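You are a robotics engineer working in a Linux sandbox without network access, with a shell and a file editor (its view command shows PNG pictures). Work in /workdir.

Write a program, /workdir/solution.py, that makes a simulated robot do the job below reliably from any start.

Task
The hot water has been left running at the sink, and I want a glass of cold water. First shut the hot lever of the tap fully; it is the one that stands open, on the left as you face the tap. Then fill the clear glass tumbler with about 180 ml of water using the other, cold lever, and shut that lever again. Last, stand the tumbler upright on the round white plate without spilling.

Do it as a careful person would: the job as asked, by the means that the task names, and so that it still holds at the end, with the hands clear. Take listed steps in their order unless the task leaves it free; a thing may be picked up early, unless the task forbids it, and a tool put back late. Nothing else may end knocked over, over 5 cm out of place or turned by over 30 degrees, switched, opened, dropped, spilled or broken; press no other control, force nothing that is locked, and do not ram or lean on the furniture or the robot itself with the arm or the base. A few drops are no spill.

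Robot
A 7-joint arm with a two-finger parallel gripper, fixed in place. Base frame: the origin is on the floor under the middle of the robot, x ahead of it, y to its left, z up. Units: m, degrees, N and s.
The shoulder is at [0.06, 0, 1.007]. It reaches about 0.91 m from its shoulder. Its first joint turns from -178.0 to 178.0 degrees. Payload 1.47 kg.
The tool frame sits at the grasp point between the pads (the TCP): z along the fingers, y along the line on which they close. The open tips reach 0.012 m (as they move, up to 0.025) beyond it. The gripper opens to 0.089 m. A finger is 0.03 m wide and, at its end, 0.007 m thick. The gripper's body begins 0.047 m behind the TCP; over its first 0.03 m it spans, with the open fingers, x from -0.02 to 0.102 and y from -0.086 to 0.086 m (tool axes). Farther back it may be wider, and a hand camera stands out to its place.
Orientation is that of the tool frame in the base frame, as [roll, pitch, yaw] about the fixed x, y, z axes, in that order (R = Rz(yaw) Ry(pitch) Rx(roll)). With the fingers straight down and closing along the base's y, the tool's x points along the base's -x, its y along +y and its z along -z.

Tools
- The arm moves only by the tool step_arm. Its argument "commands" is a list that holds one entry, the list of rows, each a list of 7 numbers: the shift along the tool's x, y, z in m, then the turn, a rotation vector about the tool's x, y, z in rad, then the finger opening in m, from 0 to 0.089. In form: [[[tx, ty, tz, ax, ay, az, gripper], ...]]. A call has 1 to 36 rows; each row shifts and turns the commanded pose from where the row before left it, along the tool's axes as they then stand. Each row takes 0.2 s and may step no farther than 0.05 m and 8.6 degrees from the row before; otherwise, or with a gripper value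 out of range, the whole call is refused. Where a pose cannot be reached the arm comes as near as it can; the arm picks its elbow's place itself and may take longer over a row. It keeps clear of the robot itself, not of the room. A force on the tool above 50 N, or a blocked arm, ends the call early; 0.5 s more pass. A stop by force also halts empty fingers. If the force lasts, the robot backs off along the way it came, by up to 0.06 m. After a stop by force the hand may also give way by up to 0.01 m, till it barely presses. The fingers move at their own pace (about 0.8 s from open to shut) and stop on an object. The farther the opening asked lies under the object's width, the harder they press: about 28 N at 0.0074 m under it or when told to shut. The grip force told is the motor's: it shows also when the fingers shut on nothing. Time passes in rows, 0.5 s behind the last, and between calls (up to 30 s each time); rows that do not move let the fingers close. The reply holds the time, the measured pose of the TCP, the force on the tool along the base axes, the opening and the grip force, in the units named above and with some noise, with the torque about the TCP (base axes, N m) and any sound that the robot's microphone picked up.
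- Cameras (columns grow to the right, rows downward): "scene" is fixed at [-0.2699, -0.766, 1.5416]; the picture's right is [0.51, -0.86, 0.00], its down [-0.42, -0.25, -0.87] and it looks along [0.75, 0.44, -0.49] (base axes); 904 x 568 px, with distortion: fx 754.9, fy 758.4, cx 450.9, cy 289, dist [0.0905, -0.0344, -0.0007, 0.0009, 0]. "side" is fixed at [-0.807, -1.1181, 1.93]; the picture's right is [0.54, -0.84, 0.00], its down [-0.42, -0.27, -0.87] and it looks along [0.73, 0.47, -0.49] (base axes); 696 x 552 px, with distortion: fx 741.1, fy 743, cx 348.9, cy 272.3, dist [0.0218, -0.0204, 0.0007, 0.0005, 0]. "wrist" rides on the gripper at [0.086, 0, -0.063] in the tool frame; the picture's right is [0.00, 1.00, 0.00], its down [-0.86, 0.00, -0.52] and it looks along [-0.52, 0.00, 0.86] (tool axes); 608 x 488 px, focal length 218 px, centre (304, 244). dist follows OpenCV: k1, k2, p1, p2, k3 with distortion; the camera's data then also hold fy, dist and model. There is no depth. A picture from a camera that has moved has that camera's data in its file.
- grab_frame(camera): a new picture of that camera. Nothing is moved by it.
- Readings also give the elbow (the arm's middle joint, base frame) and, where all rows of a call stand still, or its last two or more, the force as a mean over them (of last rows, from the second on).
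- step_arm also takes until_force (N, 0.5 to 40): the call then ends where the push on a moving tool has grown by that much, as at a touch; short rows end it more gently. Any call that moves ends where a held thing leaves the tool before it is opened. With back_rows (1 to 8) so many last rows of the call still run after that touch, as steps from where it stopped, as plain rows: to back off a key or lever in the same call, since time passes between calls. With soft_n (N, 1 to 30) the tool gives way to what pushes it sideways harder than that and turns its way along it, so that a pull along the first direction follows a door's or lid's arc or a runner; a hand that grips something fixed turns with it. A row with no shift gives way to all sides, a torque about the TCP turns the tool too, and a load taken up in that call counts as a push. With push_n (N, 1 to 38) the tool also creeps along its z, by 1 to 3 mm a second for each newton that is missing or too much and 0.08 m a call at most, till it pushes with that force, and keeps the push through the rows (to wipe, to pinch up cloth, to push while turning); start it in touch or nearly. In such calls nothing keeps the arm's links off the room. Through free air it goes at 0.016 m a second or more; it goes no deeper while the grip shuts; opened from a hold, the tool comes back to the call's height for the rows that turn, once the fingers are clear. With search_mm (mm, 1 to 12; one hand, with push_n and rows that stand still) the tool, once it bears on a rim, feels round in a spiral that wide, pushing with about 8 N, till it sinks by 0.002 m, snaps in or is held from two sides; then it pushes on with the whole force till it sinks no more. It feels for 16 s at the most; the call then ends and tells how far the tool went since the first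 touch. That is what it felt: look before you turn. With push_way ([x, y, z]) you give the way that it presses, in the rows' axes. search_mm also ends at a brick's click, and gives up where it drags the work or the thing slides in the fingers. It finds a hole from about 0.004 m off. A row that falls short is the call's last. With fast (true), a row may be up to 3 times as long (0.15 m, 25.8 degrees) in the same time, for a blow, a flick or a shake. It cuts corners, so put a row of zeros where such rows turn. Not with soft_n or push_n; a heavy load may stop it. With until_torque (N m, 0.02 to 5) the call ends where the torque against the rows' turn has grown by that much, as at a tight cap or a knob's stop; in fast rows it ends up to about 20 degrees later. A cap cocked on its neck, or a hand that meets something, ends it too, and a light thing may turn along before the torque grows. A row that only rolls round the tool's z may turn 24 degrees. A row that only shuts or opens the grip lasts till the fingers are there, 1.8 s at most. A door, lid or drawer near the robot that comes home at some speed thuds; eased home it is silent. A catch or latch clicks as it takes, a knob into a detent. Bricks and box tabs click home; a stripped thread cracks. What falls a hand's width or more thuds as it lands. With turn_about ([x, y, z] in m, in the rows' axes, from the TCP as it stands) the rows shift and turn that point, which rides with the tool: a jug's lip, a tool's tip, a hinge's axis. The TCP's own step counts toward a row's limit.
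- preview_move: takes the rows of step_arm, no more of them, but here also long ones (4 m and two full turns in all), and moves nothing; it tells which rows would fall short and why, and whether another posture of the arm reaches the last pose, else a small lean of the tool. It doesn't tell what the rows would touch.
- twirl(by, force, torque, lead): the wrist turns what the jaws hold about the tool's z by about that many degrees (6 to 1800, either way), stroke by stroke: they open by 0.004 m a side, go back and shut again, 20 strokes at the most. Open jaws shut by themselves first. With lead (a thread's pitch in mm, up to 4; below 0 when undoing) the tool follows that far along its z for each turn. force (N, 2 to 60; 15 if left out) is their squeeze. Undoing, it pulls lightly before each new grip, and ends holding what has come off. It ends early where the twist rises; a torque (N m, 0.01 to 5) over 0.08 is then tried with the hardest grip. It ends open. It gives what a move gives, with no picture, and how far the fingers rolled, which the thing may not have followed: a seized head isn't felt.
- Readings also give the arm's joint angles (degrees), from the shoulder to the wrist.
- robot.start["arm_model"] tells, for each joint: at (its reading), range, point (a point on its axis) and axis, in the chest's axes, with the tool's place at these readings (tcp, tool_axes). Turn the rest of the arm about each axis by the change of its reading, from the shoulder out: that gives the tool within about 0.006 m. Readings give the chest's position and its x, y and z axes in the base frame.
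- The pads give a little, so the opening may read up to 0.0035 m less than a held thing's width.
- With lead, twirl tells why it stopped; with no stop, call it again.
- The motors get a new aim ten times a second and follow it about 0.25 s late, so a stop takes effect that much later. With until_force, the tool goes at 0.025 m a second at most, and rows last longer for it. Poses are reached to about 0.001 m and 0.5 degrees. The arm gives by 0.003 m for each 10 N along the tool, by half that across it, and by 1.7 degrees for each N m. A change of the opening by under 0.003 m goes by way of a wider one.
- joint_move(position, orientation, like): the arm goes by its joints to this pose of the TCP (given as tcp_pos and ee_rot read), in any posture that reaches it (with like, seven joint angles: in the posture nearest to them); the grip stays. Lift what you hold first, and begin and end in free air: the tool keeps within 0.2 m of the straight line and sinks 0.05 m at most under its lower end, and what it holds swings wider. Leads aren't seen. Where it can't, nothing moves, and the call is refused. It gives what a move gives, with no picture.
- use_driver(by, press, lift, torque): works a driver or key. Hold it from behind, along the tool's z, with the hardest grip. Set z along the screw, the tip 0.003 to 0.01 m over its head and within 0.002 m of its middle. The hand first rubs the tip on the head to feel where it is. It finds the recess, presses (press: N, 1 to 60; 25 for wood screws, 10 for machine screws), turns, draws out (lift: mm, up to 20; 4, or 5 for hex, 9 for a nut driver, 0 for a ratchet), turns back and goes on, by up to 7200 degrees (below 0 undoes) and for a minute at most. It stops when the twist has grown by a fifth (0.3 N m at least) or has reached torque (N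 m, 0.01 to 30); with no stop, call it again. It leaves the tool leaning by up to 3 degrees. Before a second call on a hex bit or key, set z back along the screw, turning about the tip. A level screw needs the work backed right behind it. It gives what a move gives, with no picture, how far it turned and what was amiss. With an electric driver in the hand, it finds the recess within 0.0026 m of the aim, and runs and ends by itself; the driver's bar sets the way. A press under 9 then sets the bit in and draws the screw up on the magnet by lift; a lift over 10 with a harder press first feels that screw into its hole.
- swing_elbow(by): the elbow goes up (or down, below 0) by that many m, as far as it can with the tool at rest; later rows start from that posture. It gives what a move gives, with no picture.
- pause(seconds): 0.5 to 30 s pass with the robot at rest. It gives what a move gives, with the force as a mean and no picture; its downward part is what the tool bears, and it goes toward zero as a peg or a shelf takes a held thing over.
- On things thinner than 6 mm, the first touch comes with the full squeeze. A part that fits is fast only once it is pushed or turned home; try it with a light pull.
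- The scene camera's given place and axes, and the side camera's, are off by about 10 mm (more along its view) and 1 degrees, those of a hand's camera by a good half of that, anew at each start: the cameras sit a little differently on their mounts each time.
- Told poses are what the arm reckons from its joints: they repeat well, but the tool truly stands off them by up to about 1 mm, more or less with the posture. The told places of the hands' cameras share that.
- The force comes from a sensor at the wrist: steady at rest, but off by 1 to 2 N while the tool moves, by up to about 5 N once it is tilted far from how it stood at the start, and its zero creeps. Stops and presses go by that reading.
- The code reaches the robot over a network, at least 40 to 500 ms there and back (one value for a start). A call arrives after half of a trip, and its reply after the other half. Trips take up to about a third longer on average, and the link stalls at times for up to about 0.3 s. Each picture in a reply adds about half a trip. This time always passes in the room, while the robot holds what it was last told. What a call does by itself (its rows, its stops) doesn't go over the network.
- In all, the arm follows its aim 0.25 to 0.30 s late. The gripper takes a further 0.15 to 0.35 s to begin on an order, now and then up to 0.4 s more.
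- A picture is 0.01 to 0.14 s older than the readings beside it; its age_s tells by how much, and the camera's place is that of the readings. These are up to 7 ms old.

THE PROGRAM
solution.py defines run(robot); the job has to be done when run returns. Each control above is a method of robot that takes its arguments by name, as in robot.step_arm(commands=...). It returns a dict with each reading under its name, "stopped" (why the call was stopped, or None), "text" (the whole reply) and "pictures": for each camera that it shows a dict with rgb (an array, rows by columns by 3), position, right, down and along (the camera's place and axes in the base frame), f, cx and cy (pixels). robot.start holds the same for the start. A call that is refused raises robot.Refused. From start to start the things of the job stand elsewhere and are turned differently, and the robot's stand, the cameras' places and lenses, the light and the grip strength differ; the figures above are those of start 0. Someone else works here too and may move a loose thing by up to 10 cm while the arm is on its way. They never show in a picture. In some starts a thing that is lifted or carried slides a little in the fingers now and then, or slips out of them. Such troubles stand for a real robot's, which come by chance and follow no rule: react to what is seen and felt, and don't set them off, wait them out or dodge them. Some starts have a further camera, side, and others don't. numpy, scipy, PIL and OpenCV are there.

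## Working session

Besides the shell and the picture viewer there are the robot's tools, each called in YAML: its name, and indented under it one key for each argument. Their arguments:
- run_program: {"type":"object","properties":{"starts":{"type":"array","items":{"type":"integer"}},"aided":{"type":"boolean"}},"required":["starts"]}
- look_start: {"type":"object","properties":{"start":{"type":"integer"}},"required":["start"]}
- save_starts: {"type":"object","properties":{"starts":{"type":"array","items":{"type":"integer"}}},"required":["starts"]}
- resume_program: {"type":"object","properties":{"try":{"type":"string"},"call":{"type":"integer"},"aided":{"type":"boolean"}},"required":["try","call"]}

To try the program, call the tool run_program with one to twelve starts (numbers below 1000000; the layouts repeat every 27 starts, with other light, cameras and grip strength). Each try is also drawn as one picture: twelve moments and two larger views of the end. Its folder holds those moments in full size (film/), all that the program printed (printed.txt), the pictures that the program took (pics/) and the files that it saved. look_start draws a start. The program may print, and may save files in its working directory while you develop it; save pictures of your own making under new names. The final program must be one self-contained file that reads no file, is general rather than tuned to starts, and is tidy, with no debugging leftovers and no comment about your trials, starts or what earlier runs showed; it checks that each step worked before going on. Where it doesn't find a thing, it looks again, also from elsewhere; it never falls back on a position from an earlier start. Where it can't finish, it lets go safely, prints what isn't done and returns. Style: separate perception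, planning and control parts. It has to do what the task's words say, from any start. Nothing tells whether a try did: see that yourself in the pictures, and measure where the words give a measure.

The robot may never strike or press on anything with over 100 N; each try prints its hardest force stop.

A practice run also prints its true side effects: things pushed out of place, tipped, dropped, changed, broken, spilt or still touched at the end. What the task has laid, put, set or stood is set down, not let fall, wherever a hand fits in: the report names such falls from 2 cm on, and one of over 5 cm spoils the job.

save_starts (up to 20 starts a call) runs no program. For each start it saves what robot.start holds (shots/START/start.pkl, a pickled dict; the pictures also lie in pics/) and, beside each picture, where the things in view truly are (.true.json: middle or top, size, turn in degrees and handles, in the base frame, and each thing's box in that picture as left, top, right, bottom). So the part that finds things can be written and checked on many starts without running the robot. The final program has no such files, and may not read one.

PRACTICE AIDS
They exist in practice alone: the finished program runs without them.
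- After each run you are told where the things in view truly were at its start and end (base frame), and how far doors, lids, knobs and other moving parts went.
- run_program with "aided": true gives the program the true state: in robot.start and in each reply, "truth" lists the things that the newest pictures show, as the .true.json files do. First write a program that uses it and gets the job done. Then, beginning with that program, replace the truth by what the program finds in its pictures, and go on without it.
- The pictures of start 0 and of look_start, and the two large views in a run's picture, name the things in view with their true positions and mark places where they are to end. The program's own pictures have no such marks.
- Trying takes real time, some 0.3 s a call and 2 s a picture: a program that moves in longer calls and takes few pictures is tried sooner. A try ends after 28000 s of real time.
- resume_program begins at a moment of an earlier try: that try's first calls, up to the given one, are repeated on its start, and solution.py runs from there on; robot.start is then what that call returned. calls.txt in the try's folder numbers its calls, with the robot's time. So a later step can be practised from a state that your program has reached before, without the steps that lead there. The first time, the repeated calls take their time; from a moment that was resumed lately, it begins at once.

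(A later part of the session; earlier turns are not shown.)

```bash
cd /workdir; cat src/1_perception.py
```

```text
# ======================================================================================
# Perception
# ======================================================================================

NOTHING, FINGERS, ROOM = range(3)


class View:
    """A picture and its camera. For the hand's camera also the tool's pose and opening."""

    def __init__(self, picture, tool=None, opening=None):
        self.lens, self.tool, self.opening = picture, tool, opening
        smooth = cv2.GaussianBlur(picture["rgb"].astype(np.float32), (0, 0), 0.6)
        self.image = np.log(smooth + 0.15 * smooth.mean())      # contrasts, whatever the light
        axes = np.stack([picture["right"], picture["down"], picture["along"]], 1)
        self.told = pose_of(picture["position"], Rotation.from_matrix(axes).as_matrix())
        self.remount(np.eye(4))

    def remount(self, mount):
        """Corrects the camera's told pose, and marks what each pixel shows."""
        self.pose = self.told @ mount
        self.shows = np.full(self.image.shape[:2], ROOM, np.float32)
        if self.tool is None:
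            return
        inner, tip = self.opening / 2 - 0.003, 0.030 - 0.17 * self.opening
        corners = np.array([(x, y, z) for x in (-0.018, 0.018) for y, z in (
            (inner, tip), (inner + 0.013, tip), (inner + 0.028, tip - 0.045),
            (inner - 0.003, tip - 0.045), (0.086, -0.04))])
        for side in (1, -1):
            pixels = self.project(apply(self.tool, corners * (1, side, 1)))
            cv2.fillConvexPoly(self.shows, cv2.convexHull(pixels.astype(np.int32)), FINGERS)
        self.shows[int(self.project(apply(self.tool, (0.03, 0, -0.0495)))[1]):] = NOTHING

    def scale(self, point):
        """Pixels to the metre at that point."""
        return self.lens["f"] / np.linalg.norm(point - self.pose[:3, 3])

    def project(self, points, pose=None):
        """The pixels of points; far off the picture for those behind the camera."""
        x, y, z = np.moveaxis(apply(np.linalg.inv(self.pose if pose is None else pose), points),
                              -1, 0)
        x, y = x / np.maximum(z, 1e-6), y / np.maximum(z, 1e-6)
        if "dist" in self.lens:
            k1, k2, p1, p2, k3 = self.lens["dist"]
            r2 = np.minimum(x * x + y * y, 1.0)
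            gain = 1 + r2 * (k1 + r2 * (k2 + r2 * k3))
            x, y = (x * gain + 2 * p1 * x * y + p2 * (r2 + 2 * x * x),
                    y * gain + 2 * p2 * x * y + p1 * (r2 + 2 * y * y))
        lens = self.lens
        pixels = [lens["f"] * x + lens["cx"], lens.get("fy", lens["f"]) * y + lens["cy"]]
        return np.clip(np.stack(pixels, -1), -1e4, 1e4)

    def sample(self, pixels, over=ROOM):
        """The colours at pixels, and whether these show the room (or else the fingers)."""
        shape, count = pixels.shape[:-1], pixels.size // 2
        grid = np.resize(pixels.astype(np.float32), (count // 1024 + 1, 1024, 2))
        colours = cv2.remap(self.image, grid, None, cv2.INTER_LINEAR,
                            borderMode=cv2.BORDER_REPLICATE).reshape(-1, 3)
        clear = cv2.remap(self.shows, grid, None, cv2.INTER_NEAREST).ravel() >= over
        return colours[:count].reshape(*shape, 3), clear[:count].reshape(shape)

    def from_above(self, frame, xs, ys, height):
        """The picture redrawn on a level grid (rows along x) of a frame."""
        x, y = np.meshgrid(xs, ys, indexing="ij")
        return self.sample(self.project(apply(frame, np.stack([x, y, 0 * x + height], -1))))

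    def profiles(self, outline, reach, over):
        """Colours across an outline, from its outside to its inside.

        Gives the outline's pixels, its normals in the picture, the offsets along these,
        the colours there, and which profiles are in clear view.
        """
        pixels = self.project(outline.points)
        along = unit(self.project(outline.points + 1e-4 * outline.along) - pixels)
        inward = self.project(outline.points + 1e-4 * outline.inward) - pixels
        normals = unit(inward - np.sum(inward * along, 1, keepdims=True) * along)
        offsets = np.arange(-reach - 4, reach + 4.1, 0.5)
        colours, clear = self.sample(
            pixels[:, None, None] + offsets[:, None, None] * normals[:, None, None]
            + np.arange(-2, 3)[:, None] * along[:, None, None], over)
        return pixels, normals, offsets, colours.mean(2), clear.all((1, 2))

    def trace(self, outline, reach, response, over=ROOM):
        """Where an outline's edge really lies in the picture, within reach (pixels)."""
        pixels, normals, offsets, colours, clear = self.profiles(outline, reach, over)
        strength = response(colours)
        near = np.where(np.abs(offsets) <= reach, np.exp(-0.5 * (offsets / reach) ** 2), 0)
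        best = np.clip(np.argmax(strength * near, 1), 1, len(offsets) - 2)
        before, peak, after = (strength[np.arange(len(best)), best + i] for i in (-1, 0, 1))
        between = np.clip(0.5 * (before - after) / np.minimum(before - 2 * peak + after, -1e-6),
                          -1, 1)
        shifts = offsets[best] + 0.5 * between
        weights = np.clip(peak / 0.04, 0, 1) * clear
        return Trace(pixels + shifts[:, None] * normals, normals, weights, np.mean(clear))


@dataclass
class Outline:
    """Points on an edge, with its direction and the direction to its inside."""
    points: np.ndarray
    along: np.ndarray
    inward: np.ndarray

    def placed(self, pose):
        rotation = pose[:3, :3].T
        return Outline(apply(pose, self.points), self.along @ rotation, self.inward @ rotation)

    def __add__(self, other):
        return Outline(np.vstack([self.points, other.points]), np.vstack([self.along, other.along]),
                       np.vstack([self.inward, other.inward]))


@dataclass
class Trace:
    """Pixels found on an edge, its normals, how distinct it is (0 to 1), and the share in view."""
    pixels: np.ndarray
    normals: np.ndarray
    weights: np.ndarray
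    in_view: float

    def misses(self, pixels):
        return self.weights * np.sum((pixels - self.pixels) * self.normals, 1)

    def support(self, pixels, within):
        """The share of the outline that lies on a distinct edge. A third of it may be hidden."""
        close = np.abs(np.sum((pixels - self.pixels) * self.normals, 1)) < within
        return np.mean(self.weights * close) / max(self.in_view, 0.67)


def slope(profiles):
    return 2 * gaussian_filter1d(profiles, 1.2, axis=1, order=1)


def darker_inside(colours):
    return -slope(colours.mean(2))


def whiter_inside(colours):
    return slope(colours[..., 2])


def any_change(colours):
    return np.linalg.norm(slope(colours), axis=2) / np.sqrt(3)


def blueness(colours):
    return colours[..., 1:].mean(-1) - colours[..., 0]


def bluer_inside(colours):
    return 2 * slope(blueness(colours))


def dark_line(scale):
    """The response to the glass's lip, as thick as it looks at that scale."""
    width = np.hypot(2.0, 0.0014 * scale)
    return lambda colours: 1.6 * width ** 2 * gaussian_filter1d(colours.mean(2), width, 1, order=2)


def segment(start, end, inward, count):
    points = np.linspace(start, end, count)
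    return Outline(points, np.tile(unit(points[-1] - points[0]), (count, 1)),
                   np.tile(np.array(inward, float), (count, 1)))


def circle(radius, height, count=72, first=0.0, last=360.0, centre=(0, 0)):
    angles = np.radians(first + (last - first) * (np.arange(count) + 0.5) / count)
    outward = np.stack([np.cos(angles), np.sin(angles), 0 * angles], 1)
    return Outline((*centre, height) + radius * outward, np.cross(UP, outward), -outward)


def rounded_box(box, corner, height, spacing=0.012):
    x0, x1, y0, y1 = np.add(box, (corner, -corner, corner, -corner))
    centres = np.array([(x1, y1), (x0, y1), (x0, y0), (x1, y0), (x1, y1)])
    parts = []
    for quarter, (here, there) in enumerate(zip(centres, centres[1:])):
        parts.append(circle(corner, height, int(1.6 * corner / spacing),
                            90 * quarter, 90 * quarter + 90, here))
        outward = turn(np.pi / 2 * quarter * UP)[:, 1]
        parts.append(segment((*here, height) + corner * outward,
                             (*there, height) + corner * outward, -outward,
                             int(np.linalg.norm(there - here) / spacing)))
    return sum(parts[1:], parts[0])


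def finger_outline(opening):
    """The edges of the open fingers that the hand's camera sees against the room."""
    parts = []
    for side in (1, -1):
        pad, back = side * opening / 2, side * (opening / 2 + 0.0075)
        edge = pad + side * 0.0009
        parts += [segment((0.010, edge, 0.012), (-0.009, edge, 0.012), (0, side, 0), 10),
                  segment((-0.014, pad, 0.006), (-0.014, pad, -0.018), (0, side, 0), 10),
                  segment((0.015, back, 0.010), (0.015, back, 0.002), (0, -side, 0), 5),
                  segment((0.015, pad + side * 0.0025, 0.0106),
                          (0.015, back - side * 0.0025, 0.0106), (0, 0, -1), 3)]
    return sum(parts[1:], parts[0])


BASIN_EDGES = rounded_box(BASINS[0], 0.05, WORKTOP) + rounded_box(BASINS[1], 0.05, WORKTOP)
RIM_EDGE = rounded_box(SINK_RIM, 0.02, (WORKTOP + DECK) / 2)
COUNTER_EDGE = segment((COUNTER_FRONT, SINK_RIM[2], WORKTOP),
                       (COUNTER_FRONT, COUNTER_CORNER, WORKTOP), (-1, 0, 0), 80)


def find_sink(views):
    """The tap's frame to a few centimetres, and by what factor it beats any other place.

    The pictures are laid on the counter's plane, and the sink's outline is tried wherever
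    the robot could face it and reach the tap.
    """
    cell, half = 0.006, 128
    xs, ys = np.arange(-0.8, 1.9, cell), np.arange(-1.8, 1.8, cell)
    slopes, seen = 0, 0
    for view in views:
        colours, clear = view.from_above(np.eye(4), xs, ys, WORKTOP)
        shade = cv2.GaussianBlur(colours.mean(2), (0, 0), 1.0)
        clear = cv2.erode(clear.astype(np.float32), np.ones((5, 5)))
        gradient = np.stack(np.gradient(shade), -1) * clear[..., None]
        slopes = slopes + gradient / (np.linalg.norm(gradient, axis=-1, keepdims=True) + 0.04)
        seen = seen + clear
    slopes = cv2.GaussianBlur(slopes / np.sqrt(np.maximum(seen, 1))[..., None], (0, 0), 1.5)
    x, y = np.meshgrid(xs[half:-half], ys[half:-half], indexing="ij")
    yaws, scores = np.radians(np.arange(-75, 75.1, 1.5)), []
    for yaw in yaws:
        outline = (BASIN_EDGES + RIM_EDGE + COUNTER_EDGE).placed(yawed(0, 0, yaw))
        template = np.zeros((2 * half + 1, 2 * half + 1, 2), np.float32)
        rows, columns = np.round(outline.points[:, :2] / cell).astype(int).T + half
        np.add.at(template, (rows, columns), -outline.inward[:, :2])
        before_counter = x * np.cos(yaw) + y * np.sin(yaw) > -COUNTER_FRONT
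        scores.append(cv2.matchTemplate(slopes.astype(np.float32), template, cv2.TM_CCORR)
                      * (before_counter & (np.hypot(x, y) < 1.1)))
    scores = np.array(scores)
    turned, row, column = np.unravel_index(np.argmax(scores), scores.shape)
    elsewhere = np.hypot(x - x[row, column], y - y[row, column]) > 0.15
    return (yawed(x[row, column], y[row, column], yaws[turned]),
            scores.max() / max(scores[:, elsewhere].max(), 1e-6))


def fit_sink(views, tap, mount, reaches):
    """Refines the tap's frame and the hand camera's mount together.

    The sink's edges and the fingers' have to fit in all the hand's pictures. Also gives the
    support for the basins in the best of them.
    """
    def unpack(x):
        return tap @ yawed(*x[:3]), pose_of(x[3:6], turn(x[6:9]))

    spread = np.r_[0.05, 0.05, 0.1, np.full(3, 0.008), np.full(3, 0.012)]
    x = np.r_[0, 0, 0, mount[:3, 3], Rotation.from_matrix(mount[:3, :3]).as_rotvec()]
    for reach in reaches:
        frame, mount = unpack(x)
        room_edges, hand_edges = [], []
        for view in views:
            view.remount(mount)
            for outline, response in ((BASIN_EDGES, darker_inside), (RIM_EDGE, any_change)):
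                room_edges.append((view, outline, view.trace(outline.placed(frame), reach, response)))
            if view.opening > 0.087:
                fingers = finger_outline(view.opening).placed(view.tool)
                hand_edges.append((view, fingers, view.trace(fingers, 2 * reach, darker_inside, NOTHING)))

        def misses(x):
            frame, mount = unpack(x)
            return np.concatenate(
                [trace.misses(view.project(apply(frame, outline.points), view.told @ mount))
                 for view, outline, trace in room_edges]
                + [0.5 * trace.misses(view.project(outline.points, view.told @ mount))
                   for view, outline, trace in hand_edges] + [x / spread])

        x = least_squares(misses, x, loss="cauchy", f_scale=reach / 4, x_scale=spread,
                          max_nfev=8).x
    frame, mount = unpack(x)
    for view in views:
        view.remount(mount)
    return frame, mount, max(trace.support(view.project(apply(frame, outline.points)), 1.5)
                             for view, outline, trace in room_edges if outline is BASIN_EDGES)


def ring_colours(view, centres, radius, band, over):
    """Colours just outside, on and just inside level circles; and where these are in view."""
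    ring = circle(1.0, 0.0, 36).points
    colours, clear = zip(*(view.sample(view.project(centres[:, None] + (radius + step) * ring), over)
                           for step in (band, 0.0, -band)))
    return colours, np.all(clear, 0)


def rim_evidence(view, centres, over=ROOM):
    """How much of a thin dark ring there is round each centre (0 to 1)."""
    band = 0.0015 + 1.7 / view.scale(centres.mean(0))
    colours, clear = ring_colours(view, centres, RIM_RADIUS, band, over)
    outer, on, inner = (c.mean(2) for c in colours)
    return np.mean(clear * np.clip((np.minimum(outer, inner) - on) / 0.06, 0, 1), 1)


def disc_evidence(view, centres):
    """How much of a white disc's edge there is round each centre (0 to 1)."""
    (outer, _, inner), clear = ring_colours(view, centres, PLATE_RADIUS, 0.008, ROOM)
    return np.mean(clear * np.clip((inner - outer)[..., 2] / 0.15, -1, 1), 1)


def counter_grid(room, step, near=None):
    """Places on the counter where a thing could stand: all, or those round a last known one."""
    if near is None:
        x, y = np.meshgrid(np.arange(-0.48, WALL, step), np.arange(-0.8, 0.95, step))
    else:
        x, y = np.meshgrid(*(c + np.arange(-0.13, 0.13, step) for c in room.local(near)[:2]))
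    x0, x1, y0, y1 = *BASINS[0][:2], BASINS[1][2], BASINS[0][3]
    keep = ~((x0 < x) & (x < x1) & (y0 < y) & (y < y1))
    return apply(room.tap, np.stack([x[keep], y[keep], np.full(keep.sum(), WORKTOP)], 1))


def fit_round_thing(view, feet, scores, outline, response, reach):
    """Fits an outline at the likeliest feet. Gives the best foot and its support."""
    found = []
    for _ in range(4):
        foot = first = feet[np.argmax(scores)]
        scores = np.where(np.linalg.norm(feet - first, axis=1) < 0.02, -1, scores)
        for within in (reach, 2.5):
            trace = view.trace(outline.placed(pose_of(foot)), within, response)
            shift = least_squares(
                lambda x: np.r_[trace.misses(view.project(outline.points + foot + (*x, 0))), x],
                np.zeros(2), loss="cauchy", x_scale=0.001).x
            foot = foot + (*shift, 0)
        found.append((trace.support(view.project(outline.points + foot), 1.2), foot))
    support, foot = max(found, key=lambda entry: entry[0])
    return foot, support


GLASS_RIM = circle(RIM_RADIUS, RIM_HEIGHT)
PLATE_EDGE = circle(PLATE_RADIUS, PLATE_RIM_HEIGHT, 90)


def find_glass(view, room, near=None, raised=0.0):
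    """The foot of the glass as it stands on the counter, or that much higher; else None."""
    feet = counter_grid(room, 0.003 if near is None else 0.002, near) + raised * UP
    if not len(feet):
        return None
    scores = rim_evidence(view, feet + RIM_HEIGHT * UP)
    lip = dark_line(view.scale(feet[np.argmax(scores)] + RIM_HEIGHT * UP))
    foot, support = fit_round_thing(view, feet, scores, GLASS_RIM, lip, 4)
    print("      glass", round(support,2), rim_evidence(view, foot[None] + RIM_HEIGHT * UP).round(2))
    return foot if support > 0.6 else None


def find_plate(view, room, near=None):
    """The point of the counter under the plate's middle, or None."""
    feet = counter_grid(room, 0.005, near)
    scores = disc_evidence(view, feet + PLATE_RIM_HEIGHT * UP)
    foot, support = fit_round_thing(view, feet, scores, PLATE_EDGE, whiter_inside, 7)
    print("      plate", round(support,2), disc_evidence(view, foot[None] + PLATE_RIM_HEIGHT * UP).round(2))
    return foot if support > 0.7 else None


def fit_held_glass(view, centre):
    """Fits the pose of the glass to a ring about that centre. Also gives its support."""
    def posed(x):
        axes = turn(x[3] * view.tool[:3, 1] + x[4] * level_ahead(view.tool))
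        return pose_of(centre + x[:3] - RIM_HEIGHT * axes[:, 2], axes)

    def pixels(x):
        return view.project(apply(posed(x), GLASS_RIM.points))

    x, spread, scale = np.zeros(5), np.array([0.005, 0.005, 0.005, 0.03, 0.005]), view.scale(centre)
    for reach in (0.0025 * scale, 0.0015 * scale):
        trace = view.trace(GLASS_RIM.placed(posed(x)), reach, dark_line(scale), FINGERS)
        x = least_squares(lambda x: np.r_[trace.misses(pixels(x)), x / spread], x,
                          loss="cauchy", x_scale=spread, max_nfev=15).x
    return posed(x), trace.support(pixels(x), 0.0007 * scale)


def find_held_glass(view):
    """The glass's pose between the fingers, wherever it has slid to; None if it is not there.

    The highest good ring is the lip; the water's edge makes a lower one.
    """
    for top in np.arange(0.032, -0.03, -0.012):
        forward, up = np.mgrid[-0.015:0.025:0.001, top - 0.012:top:0.001].reshape(2, -1, 1)
        centres = view.tool[:3, 3] + forward * level_ahead(view.tool) + up * UP
        glass, support = fit_held_glass(view, centres[np.argmax(rim_evidence(view, centres, FINGERS))])
        if support > 0.75:
            return glass
    return None


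def inner_radius(height):
    return np.interp(height, (FLOOR_HEIGHT, GLASS_HEIGHT), (FLOOR_RADIUS, MOUTH_RADIUS))


def water_volume(view, glass):
    """The millilitres in the held glass, from the bluish edge of the water; None if none shows."""
    ahead = level_ahead(view.tool)
    heights, forward = np.mgrid[FLOOR_HEIGHT + 0.004:GLASS_HEIGHT - 0.005:0.001,
                                -0.003:0.0031:0.001].reshape(2, -1, 1)
    (outer, _, inner), clear = ring_colours(view, apply(glass, heights * UP) + forward * ahead,
                                            inner_radius(heights)[..., None], 0.001, FINGERS)
    best = np.argmax(np.mean(clear * np.clip(blueness(inner - outer), -0.05, 0.05), 1))

    def edge(x):
        return circle(inner_radius(x[2]), 0.0).placed(
            pose_of(apply(glass, x[2] * UP) + (*x[:2], 0)))

    x = np.r_[forward[best] * ahead[:2], heights[best]]
    for reach in (3, 2):
        trace = view.trace(edge(x), reach, bluer_inside, FINGERS)
        x = least_squares(lambda x: trace.misses(view.project(edge(x).points)), x,
                          loss="cauchy", x_scale=0.001, max_nfev=15).x
    low, high = FLOOR_RADIUS, inner_radius(x[2])
    volume = 1e6 * np.pi / 3 * (x[2] - FLOOR_HEIGHT) * (low ** 2 + low * high + high ** 2)
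    return volume if trace.support(view.project(edge(x).points), 1.0) > 0.72 else None


def tube_evidence(view, line, radii):
    """How distinct both sides of a shiny tube are, if this is its middle line (0 to 1)."""
    along = unit(np.gradient(line, axis=0))
    aside = unit(np.cross(along, line - view.pose[:3, 3]))
    sides = (Outline(line + radii * aside, along, -aside) + Outline(line - radii * aside, along, aside))
    _, _, offsets, colours, clear = view.profiles(sides, 0, ROOM)
    edges = any_change(colours)[:, np.abs(offsets) <= 1].max(1)
    return np.mean(clear * np.clip(edges / 0.08, 0, 1))


def lever_scores(views, room, side):
    angles, radii = np.arange(-6.0, 80.0), np.linspace(0.025, LEVER_LENGTH - 0.002, 20)
    thickness = np.interp(radii, (0.02, LEVER_LENGTH), ROD_RADII)[:, None]
    return angles, np.array([[tube_evidence(view, apply(room.tap, lever_point(side, angle, radii)), thickness)
               for angle in angles] for view in views])


def swivel_scores(views, room):
    angles = np.arange(-60.0, 60.1)
    return angles, np.array([[tube_evidence(view, apply(room.tap, spout_line(angle)[15:]), SPOUT_RADIUS)
               for angle in angles] for view in views])
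def find_lever(views, room, side):
    angles, scores = lever_scores(views, room, side)
    return angles[np.argmax(scores.sum(0))]


def find_swivel(views, room):
    angles, scores = swivel_scores(views, room)
    return angles[np.argmax(scores.sum(0))]
```

```bash
cd /workdir; cat src/2_planning.py src/3_arm.py
```

```text
# ======================================================================================
# Planning
# ======================================================================================

GRASP_HEIGHT = 0.069        # of the TCP over the glass's foot
GRASP_PITCH = 20.0          # degrees that the fingers point under the level on the glass
GRASP_SHORT = 0.003         # the TCP stays this far short of the glass's axis
CARRY_LIFT = 0.012          # of the glass's foot over what lies under it
WANTED_CLEARANCE = 0.04

# Where the hand looks from: the TCP in the tap's frame, its heading and its pitch.
OVERVIEW = (-0.42, 0.20, 1.24), 5, 50
LEFT_OF_TAP = (-0.27, 0.26, 1.14), -25, 28
RIGHT_OF_TAP = (-0.23, -0.21, 1.09), 15, 28
OVER_COUNTER = (-0.42, 0.34, 1.18), 35, 40

# Balls round the hand: x, y, z in the tool frame and radius.
HAND_BALLS = np.array([
    [0, 0, -0.075, 0.035], [0, 0.045, -0.07, 0.028], [0, -0.045, -0.07, 0.028],
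    [0, 0, -0.12, 0.05], [0, 0, -0.17, 0.045], [0, 0, -0.22, 0.045], [0, 0, -0.26, 0.045],
    [0.094, 0, -0.077, 0.027], [-0.04, 0, -0.097, 0.028]])


class Kinematics:
    """The arm's forward and inverse kinematics, for many postures at once."""

    def __init__(self, start):
        model = start["arm_model"]
        chest = np.array(start["chest position"])
        self.at, self.limits = np.array(model["at"]), np.array(model["range"])
        self.points = np.array(model["point"]) + chest
        self.axes = unit(np.array(model["axis"]))
        axes = Rotation.from_matrix(np.array(model["tool_axes"]).T).as_matrix()
        self.tool = pose_of(np.array(model["tcp"]) + chest, axes)
        self.shoulder = self.points[1]

    def forward(self, joints):
        """The tool's poses, and each joint's point and axis."""
        chain = np.tile(np.eye(4), (len(joints), 1, 1))
        link = chain.copy()
        points, axes = [], []
        for point, axis, angle in zip(self.points, self.axes, np.radians(joints - self.at).T):
            points.append(chain[:, :3, :3] @ point + chain[:, :3, 3])
            axes.append(chain[:, :3, :3] @ axis)
            link[:, :3, :3] = turn(angle[:, None] * axis)
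            link[:, :3, 3] = point - link[:, :3, :3] @ point
            chain = chain @ link
        return chain @ self.tool, np.stack(points, 1), np.stack(axes, 1)

    def inverse(self, targets, joints, rounds):
        """Least joint motion towards the targets, as the arm does it; also the misses."""
        lever = 0.3
        for _ in range(rounds):
            tools, points, axes = self.forward(joints)
            twist = targets[:, :3, :3] @ tools[:, :3, :3].transpose(0, 2, 1)
            error = np.hstack([targets[:, :3, 3] - tools[:, :3, 3],
                               lever * Rotation.from_matrix(twist).as_rotvec()])
            columns = np.concatenate([np.cross(axes, tools[:, None, :3, 3] - points),
                                      lever * axes], 2)
            square = columns.transpose(0, 2, 1) @ columns + 1e-4 * np.eye(6)
            step = np.degrees(columns @ np.linalg.solve(square, error[..., None]))[..., 0]
            step *= 20 / np.maximum(np.abs(step).max(1, keepdims=True), 20)
            joints = np.clip(joints + step, *self.limits.T)
        return joints, np.linalg.norm(error, axis=1)

    def balls(self, joints):
        """Centres and radii of balls that cover the forearm and the hand."""
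        tools, points, axes = self.forward(joints)
        elbow, wrist = points[:, 3], points[:, 5]
        bend = wrist - 0.25 * axes[:, 4]
        arm = [elbow, bend, wrist - 0.17 * axes[:, 4], wrist - 0.085 * axes[:, 4], wrist,
               wrist + 0.05 * axes[:, 5], wrist - 0.05 * axes[:, 5]]
        hand = np.einsum("nij,kj->nki", tools[:, :3, :3], HAND_BALLS[:, :3]) + tools[:, None, :3, 3]
        radii = np.r_[0.075, 0.06, 0.055, 0.05, 0.045, 0.042, 0.042, HAND_BALLS[:, 3]]
        return np.concatenate([np.stack(arm, 1), hand], 1), radii

    def seeds(self, target):
        """Postures to start the search from: several elbows, each with several wrists."""
        x, y = target[:2, 3] - self.shoulder[:2]
        bearing = np.degrees(np.arctan2(y, x))
        return np.array([[bearing + swing, lean, -swing, 115, roll, pitch, -roll]
                         for swing, lean in ((-70, 25), (-35, 15), (0, 15), (35, 15), (70, 25),
                                             (0, -35))
                         for roll, pitch in ((0, -30), (0, 30), (80, 30), (-80, 30))], float)


def distance_to_room(room, points, mind_glass):
    """How far points are from the counter, the wall, the cupboards, the tap and the glass."""
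    local = room.local(points)
    x, y, z = np.moveaxis(local, -1, 0)

    def outside(*overshoots):
        return np.linalg.norm(np.maximum(np.stack(overshoots), 0), axis=0)

    spout = spout_line(room.swivel)
    outlet = spout[-1]
    distances = [
        outside(z - DECK, np.minimum(COUNTER_FRONT - x, COUNTER_CORNER - y)),
        WALL - x,
        outside(1.38 - z, WALL - 0.33 - x),                     # the wall cupboards
        outside(0.73 - y, x + 0.2, -0.4 - x, z - 1.25),         # what stands in the far corner
        np.linalg.norm(local[..., None, :] - spout, axis=-1).min(-1) - SPOUT_RADIUS,
        outside(np.hypot(x - outlet[0], y - outlet[1]), z - outlet[2])]      # the stream
    if mind_glass and room.glass is not None:
        offset = points - room.glass
        distances.append(outside(np.linalg.norm(offset[..., :2], axis=-1) - GLASS_RADIUS,
                                 offset[..., 2] - GLASS_HEIGHT))
    return np.min(distances, axis=0)


@dataclass
class Route:
    """Tool poses to go through, and the posture to begin them in."""
    poses: list
    posture: np.ndarray
    cost: float
    choice: object


class Planner:
    """Plays moves through on the arm's model and picks those with the most room."""

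    def __init__(self, kinematics, room):
        self.kinematics, self.room = kinematics, room

    def routes(self, joints, options, mind_glass=True, jump=True):
        """Workable routes, best first, for options that map a choice to a list of poses.

        With jump the arm gets to the first pose by its joints, in whichever posture suits
        the rest; without, it goes there in a straight line.
        """
        kinematics = self.kinematics
        joints = np.array(joints, float)
        here = kinematics.forward(joints[None])[0][0]
        choices = list(options)
        if jump:
            seeds = [np.vstack([joints, kinematics.seeds(options[c][0])]) for c in choices]
            owner = np.repeat(np.arange(len(choices)), len(seeds[0]))
            firsts = np.array([options[c][0] for c in choices])[owner]
            postures, miss = kinematics.inverse(firsts, np.vstack(seeds), 30)
            owner, postures = owner[miss < 0.001], postures[miss < 0.001]
            if not len(owner):
                return []
            cost = self._jump_cost(joints, postures)
            paths = [options[c] for c in choices]
        else:
            owner, postures = np.arange(len(choices)), np.tile(joints, (len(choices), 1))
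            cost = np.zeros(len(choices))
            paths = [[here, *options[c]] for c in choices]
        cost = cost + self._path_cost(paths, owner, postures, mind_glass)
        return [Route(options[choices[owner[i]]], postures[i], cost[i], choices[owner[i]])
                for i in np.argsort(cost) if np.isfinite(cost[i])]

    def _jump_cost(self, joints, postures):
        shares = np.linspace(0, 1, 17)
        track = joints + shares[:, None, None] * (postures - joints)
        places = np.array([self.kinematics.forward(step)[0][:, :3, 3] for step in track])
        line = places[0] + shares[:, None, None] * (places[-1] - places[0])
        strays = np.linalg.norm(places - line, axis=-1).max(0) > 0.17
        sinks = places[..., 2].min(0) < np.minimum(places[0, :, 2], places[-1, :, 2]) - 0.04
        tips = distance_to_room(self.room, places[1:], True).min(0) < 0.045
        cost = self._track_cost(track[1:], True) + np.abs(postures - joints).max(1) / 300
        return np.where(strays | sinks | tips, np.inf, cost)

    def _path_cost(self, paths, owner, postures, mind_glass):
        track, worst = [postures], np.zeros(len(owner))
        for leg in range(1, len(paths[0])):
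            spans = np.array([gap(path[leg - 1], path[leg]) for path in paths])
            count = int(np.ceil((spans / [0.025, 5.0]).max())) or 1
            shares = np.arange(1, count + 1) / count
            steps = np.array([blend(path[leg - 1], path[leg], shares) for path in paths])
            for targets in steps[owner].transpose(1, 0, 2, 3):
                joints, miss = self.kinematics.inverse(targets, track[-1], 4)
                track.append(joints)
                worst = np.maximum(worst, miss)
        track = np.array(track)
        jerks = np.abs(np.diff(track, axis=0, prepend=track[:1])).max((0, 2))
        travel = np.abs(np.diff(track, axis=0)).max(2).sum(0)
        cost = self._track_cost(track, mind_glass) + (jerks / 20) ** 2 + travel / 400
        return np.where(worst > 0.002, np.inf, cost)

    def _track_cost(self, track, mind_glass):
        """The cost of coming near the room, the robot's own column or the joints' ends,
        and of swinging the elbow out."""
        kinematics = self.kinematics
        least = np.inf
        for joints in track:
            centres, radii = kinematics.balls(joints)
            offset = centres - kinematics.shoulder
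            offset[..., 2] = np.maximum(offset[..., 2], 0)
            column = np.linalg.norm(offset, axis=-1) - 0.10
            free = np.minimum(distance_to_room(self.room, centres, mind_glass), column)
            least = np.minimum(least, free - radii)
        low, high = kinematics.limits.T
        margin = np.minimum(track - low, high - track).min(0)
        cost = 3 * (np.maximum(1 - least / WANTED_CLEARANCE, 0) ** 2).sum(1)
        cost += (np.maximum(1 - margin / 20, 0) ** 2).sum(1)
        cost += 0.5 * (np.abs(track[..., 2]).max(0) / 90) ** 4
        return np.where(least.min(1) < 0.003, np.inf, cost)


def aimed(room, position, heading, pitch):
    """A tool pose with the camera on top; heading 0 faces the wall, pitch points down."""
    heading, pitch = np.radians([heading, pitch])
    ahead = np.array([np.cos(heading), np.sin(heading), 0.0])
    z = np.cos(pitch) * ahead - np.sin(pitch) * UP
    x = np.sin(pitch) * ahead + np.cos(pitch) * UP
    return pose_of(position, room.tap[:3, :3] @ np.stack([x, np.cross(z, x), z], 1))


def bearing(room, origin, target):
    """The heading from one point to another."""
    x, y, _ = room.local(target) - room.local(origin)
    return np.degrees(np.arctan2(y, x))


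def lookout_options(room, lookout):
    place, heading, pitch = lookout
    return {(ahead, swing): [aimed(room, apply(room.tap, np.add(place, (ahead, 0, 0))),
                                   heading + swing, pitch)]
            for ahead in (0.0, 0.03) for swing in (-8, 0, 8)}


def lever_pose(room, side, angle, heading, pitch):
    """The tool on a lever's handle, with the pads lying flat against the rod."""
    handle = apply(room.tap, lever_point(side, angle, LEVER_HANDLE))
    rod = unit(handle - apply(room.tap, lever_point(side, angle, 0.0)))
    _, y, z = aimed(room, handle, -side * heading, pitch)[:3, :3].T
    y = unit(y - (y @ rod) * rod)
    z = unit(z - (z @ y) * y)
    return pose_of(handle, np.stack([np.cross(y, z), y, z], 1))


def lever_stroke(room, side, start, end, style, count):
    """Poses along a lever's arc. The hand tilts with the lever as far as it well can,
    so that the rod does not creep in the pads."""
    heading, upright_pitch = style
    tilt = min(1.0, 22.0 / max(start, end, 1.0))
    return [lever_pose(room, side, angle, heading, upright_pitch - tilt * max(angle, 0))
            for angle in np.linspace(start, end, count)]


def lever_angle_at(room, tool):
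    """The angle of a lever whose handle is at the TCP."""
    x, _, z = room.local(tool[:3, 3])
    return np.degrees(np.arctan2(-x, z - LEVER_AXIS_HEIGHT))


def lever_standoffs(room, side, pose):
    """The way in to a lever: in front of the spout, then wide of it, then close up."""
    front = aimed(room, apply(room.tap, (-0.32, side * 0.15, 1.14)), -side * 8, 35)
    wide = shifted(backed(pose, 0.13), side * 0.045 * room.tap[:3, 1] + 0.02 * UP)
    return front, wide, backed(pose, 0.052)


def lever_options(room, side, start, end):
    options = {}
    for style in [(heading, pitch) for heading in (10, 20, 30) for pitch in (34, 42, 50)]:
        stroke = lever_stroke(room, side, start, end, style, 5)
        options[style] = [*lever_standoffs(room, side, stroke[0]), *stroke,
                          *lever_standoffs(room, side, stroke[-1])[::-1]]
    return options


def glass_pose(room, foot, heading):
    """The tool as it holds a glass whose foot is at that point."""
    pose = aimed(room, foot + GRASP_HEIGHT * UP, heading, GRASP_PITCH)
    return shifted(pose, -GRASP_SHORT * level_ahead(pose))


def held_foot(tool):
    """Where the foot of a well held glass is."""
    return tool[:3, 3] + GRASP_SHORT * level_ahead(tool) - GRASP_HEIGHT * UP


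def glass_standoffs(pose):
    """A far and a near pose before a glass; from the far one the fingers pass over it."""
    near = shifted(pose, -0.062 * level_ahead(pose))
    return shifted(near, -0.02 * level_ahead(pose) + 0.075 * UP), near


def lifted(pose):
    return shifted(pose, CARRY_LIFT * UP)


def can_stand(room, feet):
    """Whether a glass stands firmly at these places, and leaves the plate alone."""
    x, y, _ = np.moveaxis(room.local(feet), -1, 0)
    beside_basins = (y > BASINS[0][3] + GLASS_RADIUS) | (y < BASINS[1][2] - GLASS_RADIUS)
    from_plate = np.linalg.norm((feet - room.plate)[..., :2], axis=-1) - PLATE_RADIUS
    return (beside_basins & (x > COUNTER_FRONT + GLASS_RADIUS) & (x < WALL - 0.1)
            & (from_plate > GLASS_RADIUS + 0.02))


def parking_spot(room):
    """Where the glass stood at first, or the nearest place to that which is well free."""
    feet = counter_grid(room, 0.01, room.home)
    around = 0.04 * circle(1.0, 0.0, 8).points
    feet = feet[can_stand(room, feet[:, None] + around).all(1)]
    if not len(feet):
        raise Trouble("there is no room for the glass on the counter")
    return feet[np.argmin(np.linalg.norm(feet - room.home, axis=1))]


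def stream_options(room, shoulder):
    """The glass just short of the stream, then under it with the camera clear of the spout."""
    foot = np.r_[room.outlet()[:2], room.worktop()]
    options = {}
    for swing in (-15, 0, 15, 30):
        pose = lifted(glass_pose(room, foot, bearing(room, shoulder, foot) + swing))
        options[swing] = [shifted(pose, -short * level_ahead(pose)) for short in (0.066, 0.014)]
    return options


def stand_options(room, shoulder, foot):
    """The glass over a point and on it, then the hand's way out."""
    options = {}
    for swing in (-30, -15, 0, 15, 30, 45, 60):
        pose = glass_pose(room, foot, bearing(room, shoulder, foot) + swing)
        options[swing] = [lifted(pose), pose, *glass_standoffs(pose)[::-1]]
    return options


def parking_options(room, shoulder):
    return stand_options(room, shoulder, parking_spot(room))


def plate_options(room, shoulder):
    return stand_options(room, shoulder, room.plate + PLATE_WELL_HEIGHT * UP)


def pick_options(room, shoulder, onward):
    """Ways to take the glass, each followed by each of the onward ways."""
    options = {}
    for swing in (-45, -30, -15, 0, 15, 30, 45, 60):
        heading = bearing(room, shoulder, room.glass) + swing
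        pose = glass_pose(room, room.glass, heading)
        for choice, way in onward.items():
            options[heading, choice] = [*glass_standoffs(pose), pose, lifted(pose), *way]
    return options


def carry_poses(room, tool, goal, sag):
    """The straight way with the glass: low, so that it cannot fall far, but over the plate's rim.

    sag is how far the glass has slid down in the fingers.
    """
    count = int(np.ceil(max(np.linalg.norm((goal - tool)[:2, 3]) / 0.008, gap(tool, goal)[1] / 3)))
    poses = blend(tool, goal, np.linspace(0, 1, count + 1))
    from_plate = np.linalg.norm(poses[:, :2, 3] - room.plate[:2], axis=1) - PLATE_RADIUS
    rim = np.interp(from_plate - GLASS_RADIUS, (0.01, 0.035), (PLATE_RIM_HEIGHT, 0))
    poses[:, 2, 3] = room.worktop() + rim + CARRY_LIFT + GRASP_HEIGHT + sag
    return poses


# ======================================================================================
# Control: the arm
# ======================================================================================

ROW_TIME, MOST_ROWS = 0.2, 36
OPEN, ROUND_LEVER, ON_GLASS, SHUT = 0.089, 0.04, 0.06, 0.0      # the fingers' openings


class Arm:
    """Moves the tool, keeping track of the commanded pose that each row builds on."""

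    def __init__(self, robot):
        self.robot, self.reading = robot, robot.start
        self.command = self.measured()
        self.opening = OPEN

    def measured(self):
        rotation = Rotation.from_euler("xyz", self.reading["ee_rot"], degrees=True)
        return pose_of(self.reading["tcp_pos"], rotation.as_matrix())

    def joints(self):
        return self.reading["joint angles"]

    def width(self):
        return self.reading["gripper_width"]

    def follow(self, poses, **guards):
        """One row for each pose. Tells whether the arm went through without a stop."""
        for first in range(0, len(poses), MOST_ROWS):
            rows = []
            for pose in poses[first:first + MOST_ROWS]:
                step = np.linalg.inv(self.command) @ pose
                twist = Rotation.from_matrix(step[:3, :3]).as_rotvec()
                rows.append([*step[:3, 3].tolist(), *twist.tolist(), self.opening])
                self.command = pose
            self.reading = self.robot.step_arm(commands=[rows], **guards)
            if self.reading["stopped"]:
                self.command = self.measured()
                return False
        return True

    def glide(self, start, targets, speed):
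        """Poses, one for each row, that ease from each target to the next."""
        poses = []
        for target in targets:
            shift, angle = gap(start, target)
            count = int(np.ceil(1.5 * max(shift / speed, angle / (200 * speed)) / ROW_TIME)) or 1
            shares = np.arange(1, count + 1) / count
            poses.extend(blend(start, target, shares ** 2 * (3 - 2 * shares)))
            start = target
        return poses

    def move(self, *targets, speed=0.18, **guards):
        return self.follow(self.glide(self.command, targets, speed), **guards)

    def jump(self, pose, posture):
        orientation = Rotation.from_matrix(pose[:3, :3]).as_euler("xyz", degrees=True)
        self.reading = self.robot.joint_move(position=pose[:3, 3].tolist(),
                                             orientation=orientation.tolist(),
                                             like=posture.tolist())
        self.command = self.measured() if self.reading["stopped"] else pose
        return not self.reading["stopped"]

    def go(self, *targets, speed=0.18):
        """A move through free air."""
        if not self.move(*targets, speed=speed):
            raise Trouble(f"the arm was stopped on its way ({self.reading['stopped']})")

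    def grip(self, opening, **guards):
        self.opening = opening
        self.follow([self.command] * 2, **guards)

    def rest(self):
        """Lets the tool settle, and takes up any offset that a stop or a yield has left."""
        self.reading = self.robot.pause(seconds=0.5)
        shift, angle = gap(self.command, self.measured())
        if shift > 0.0015 or angle > 0.6:
            self.command = self.measured()
```

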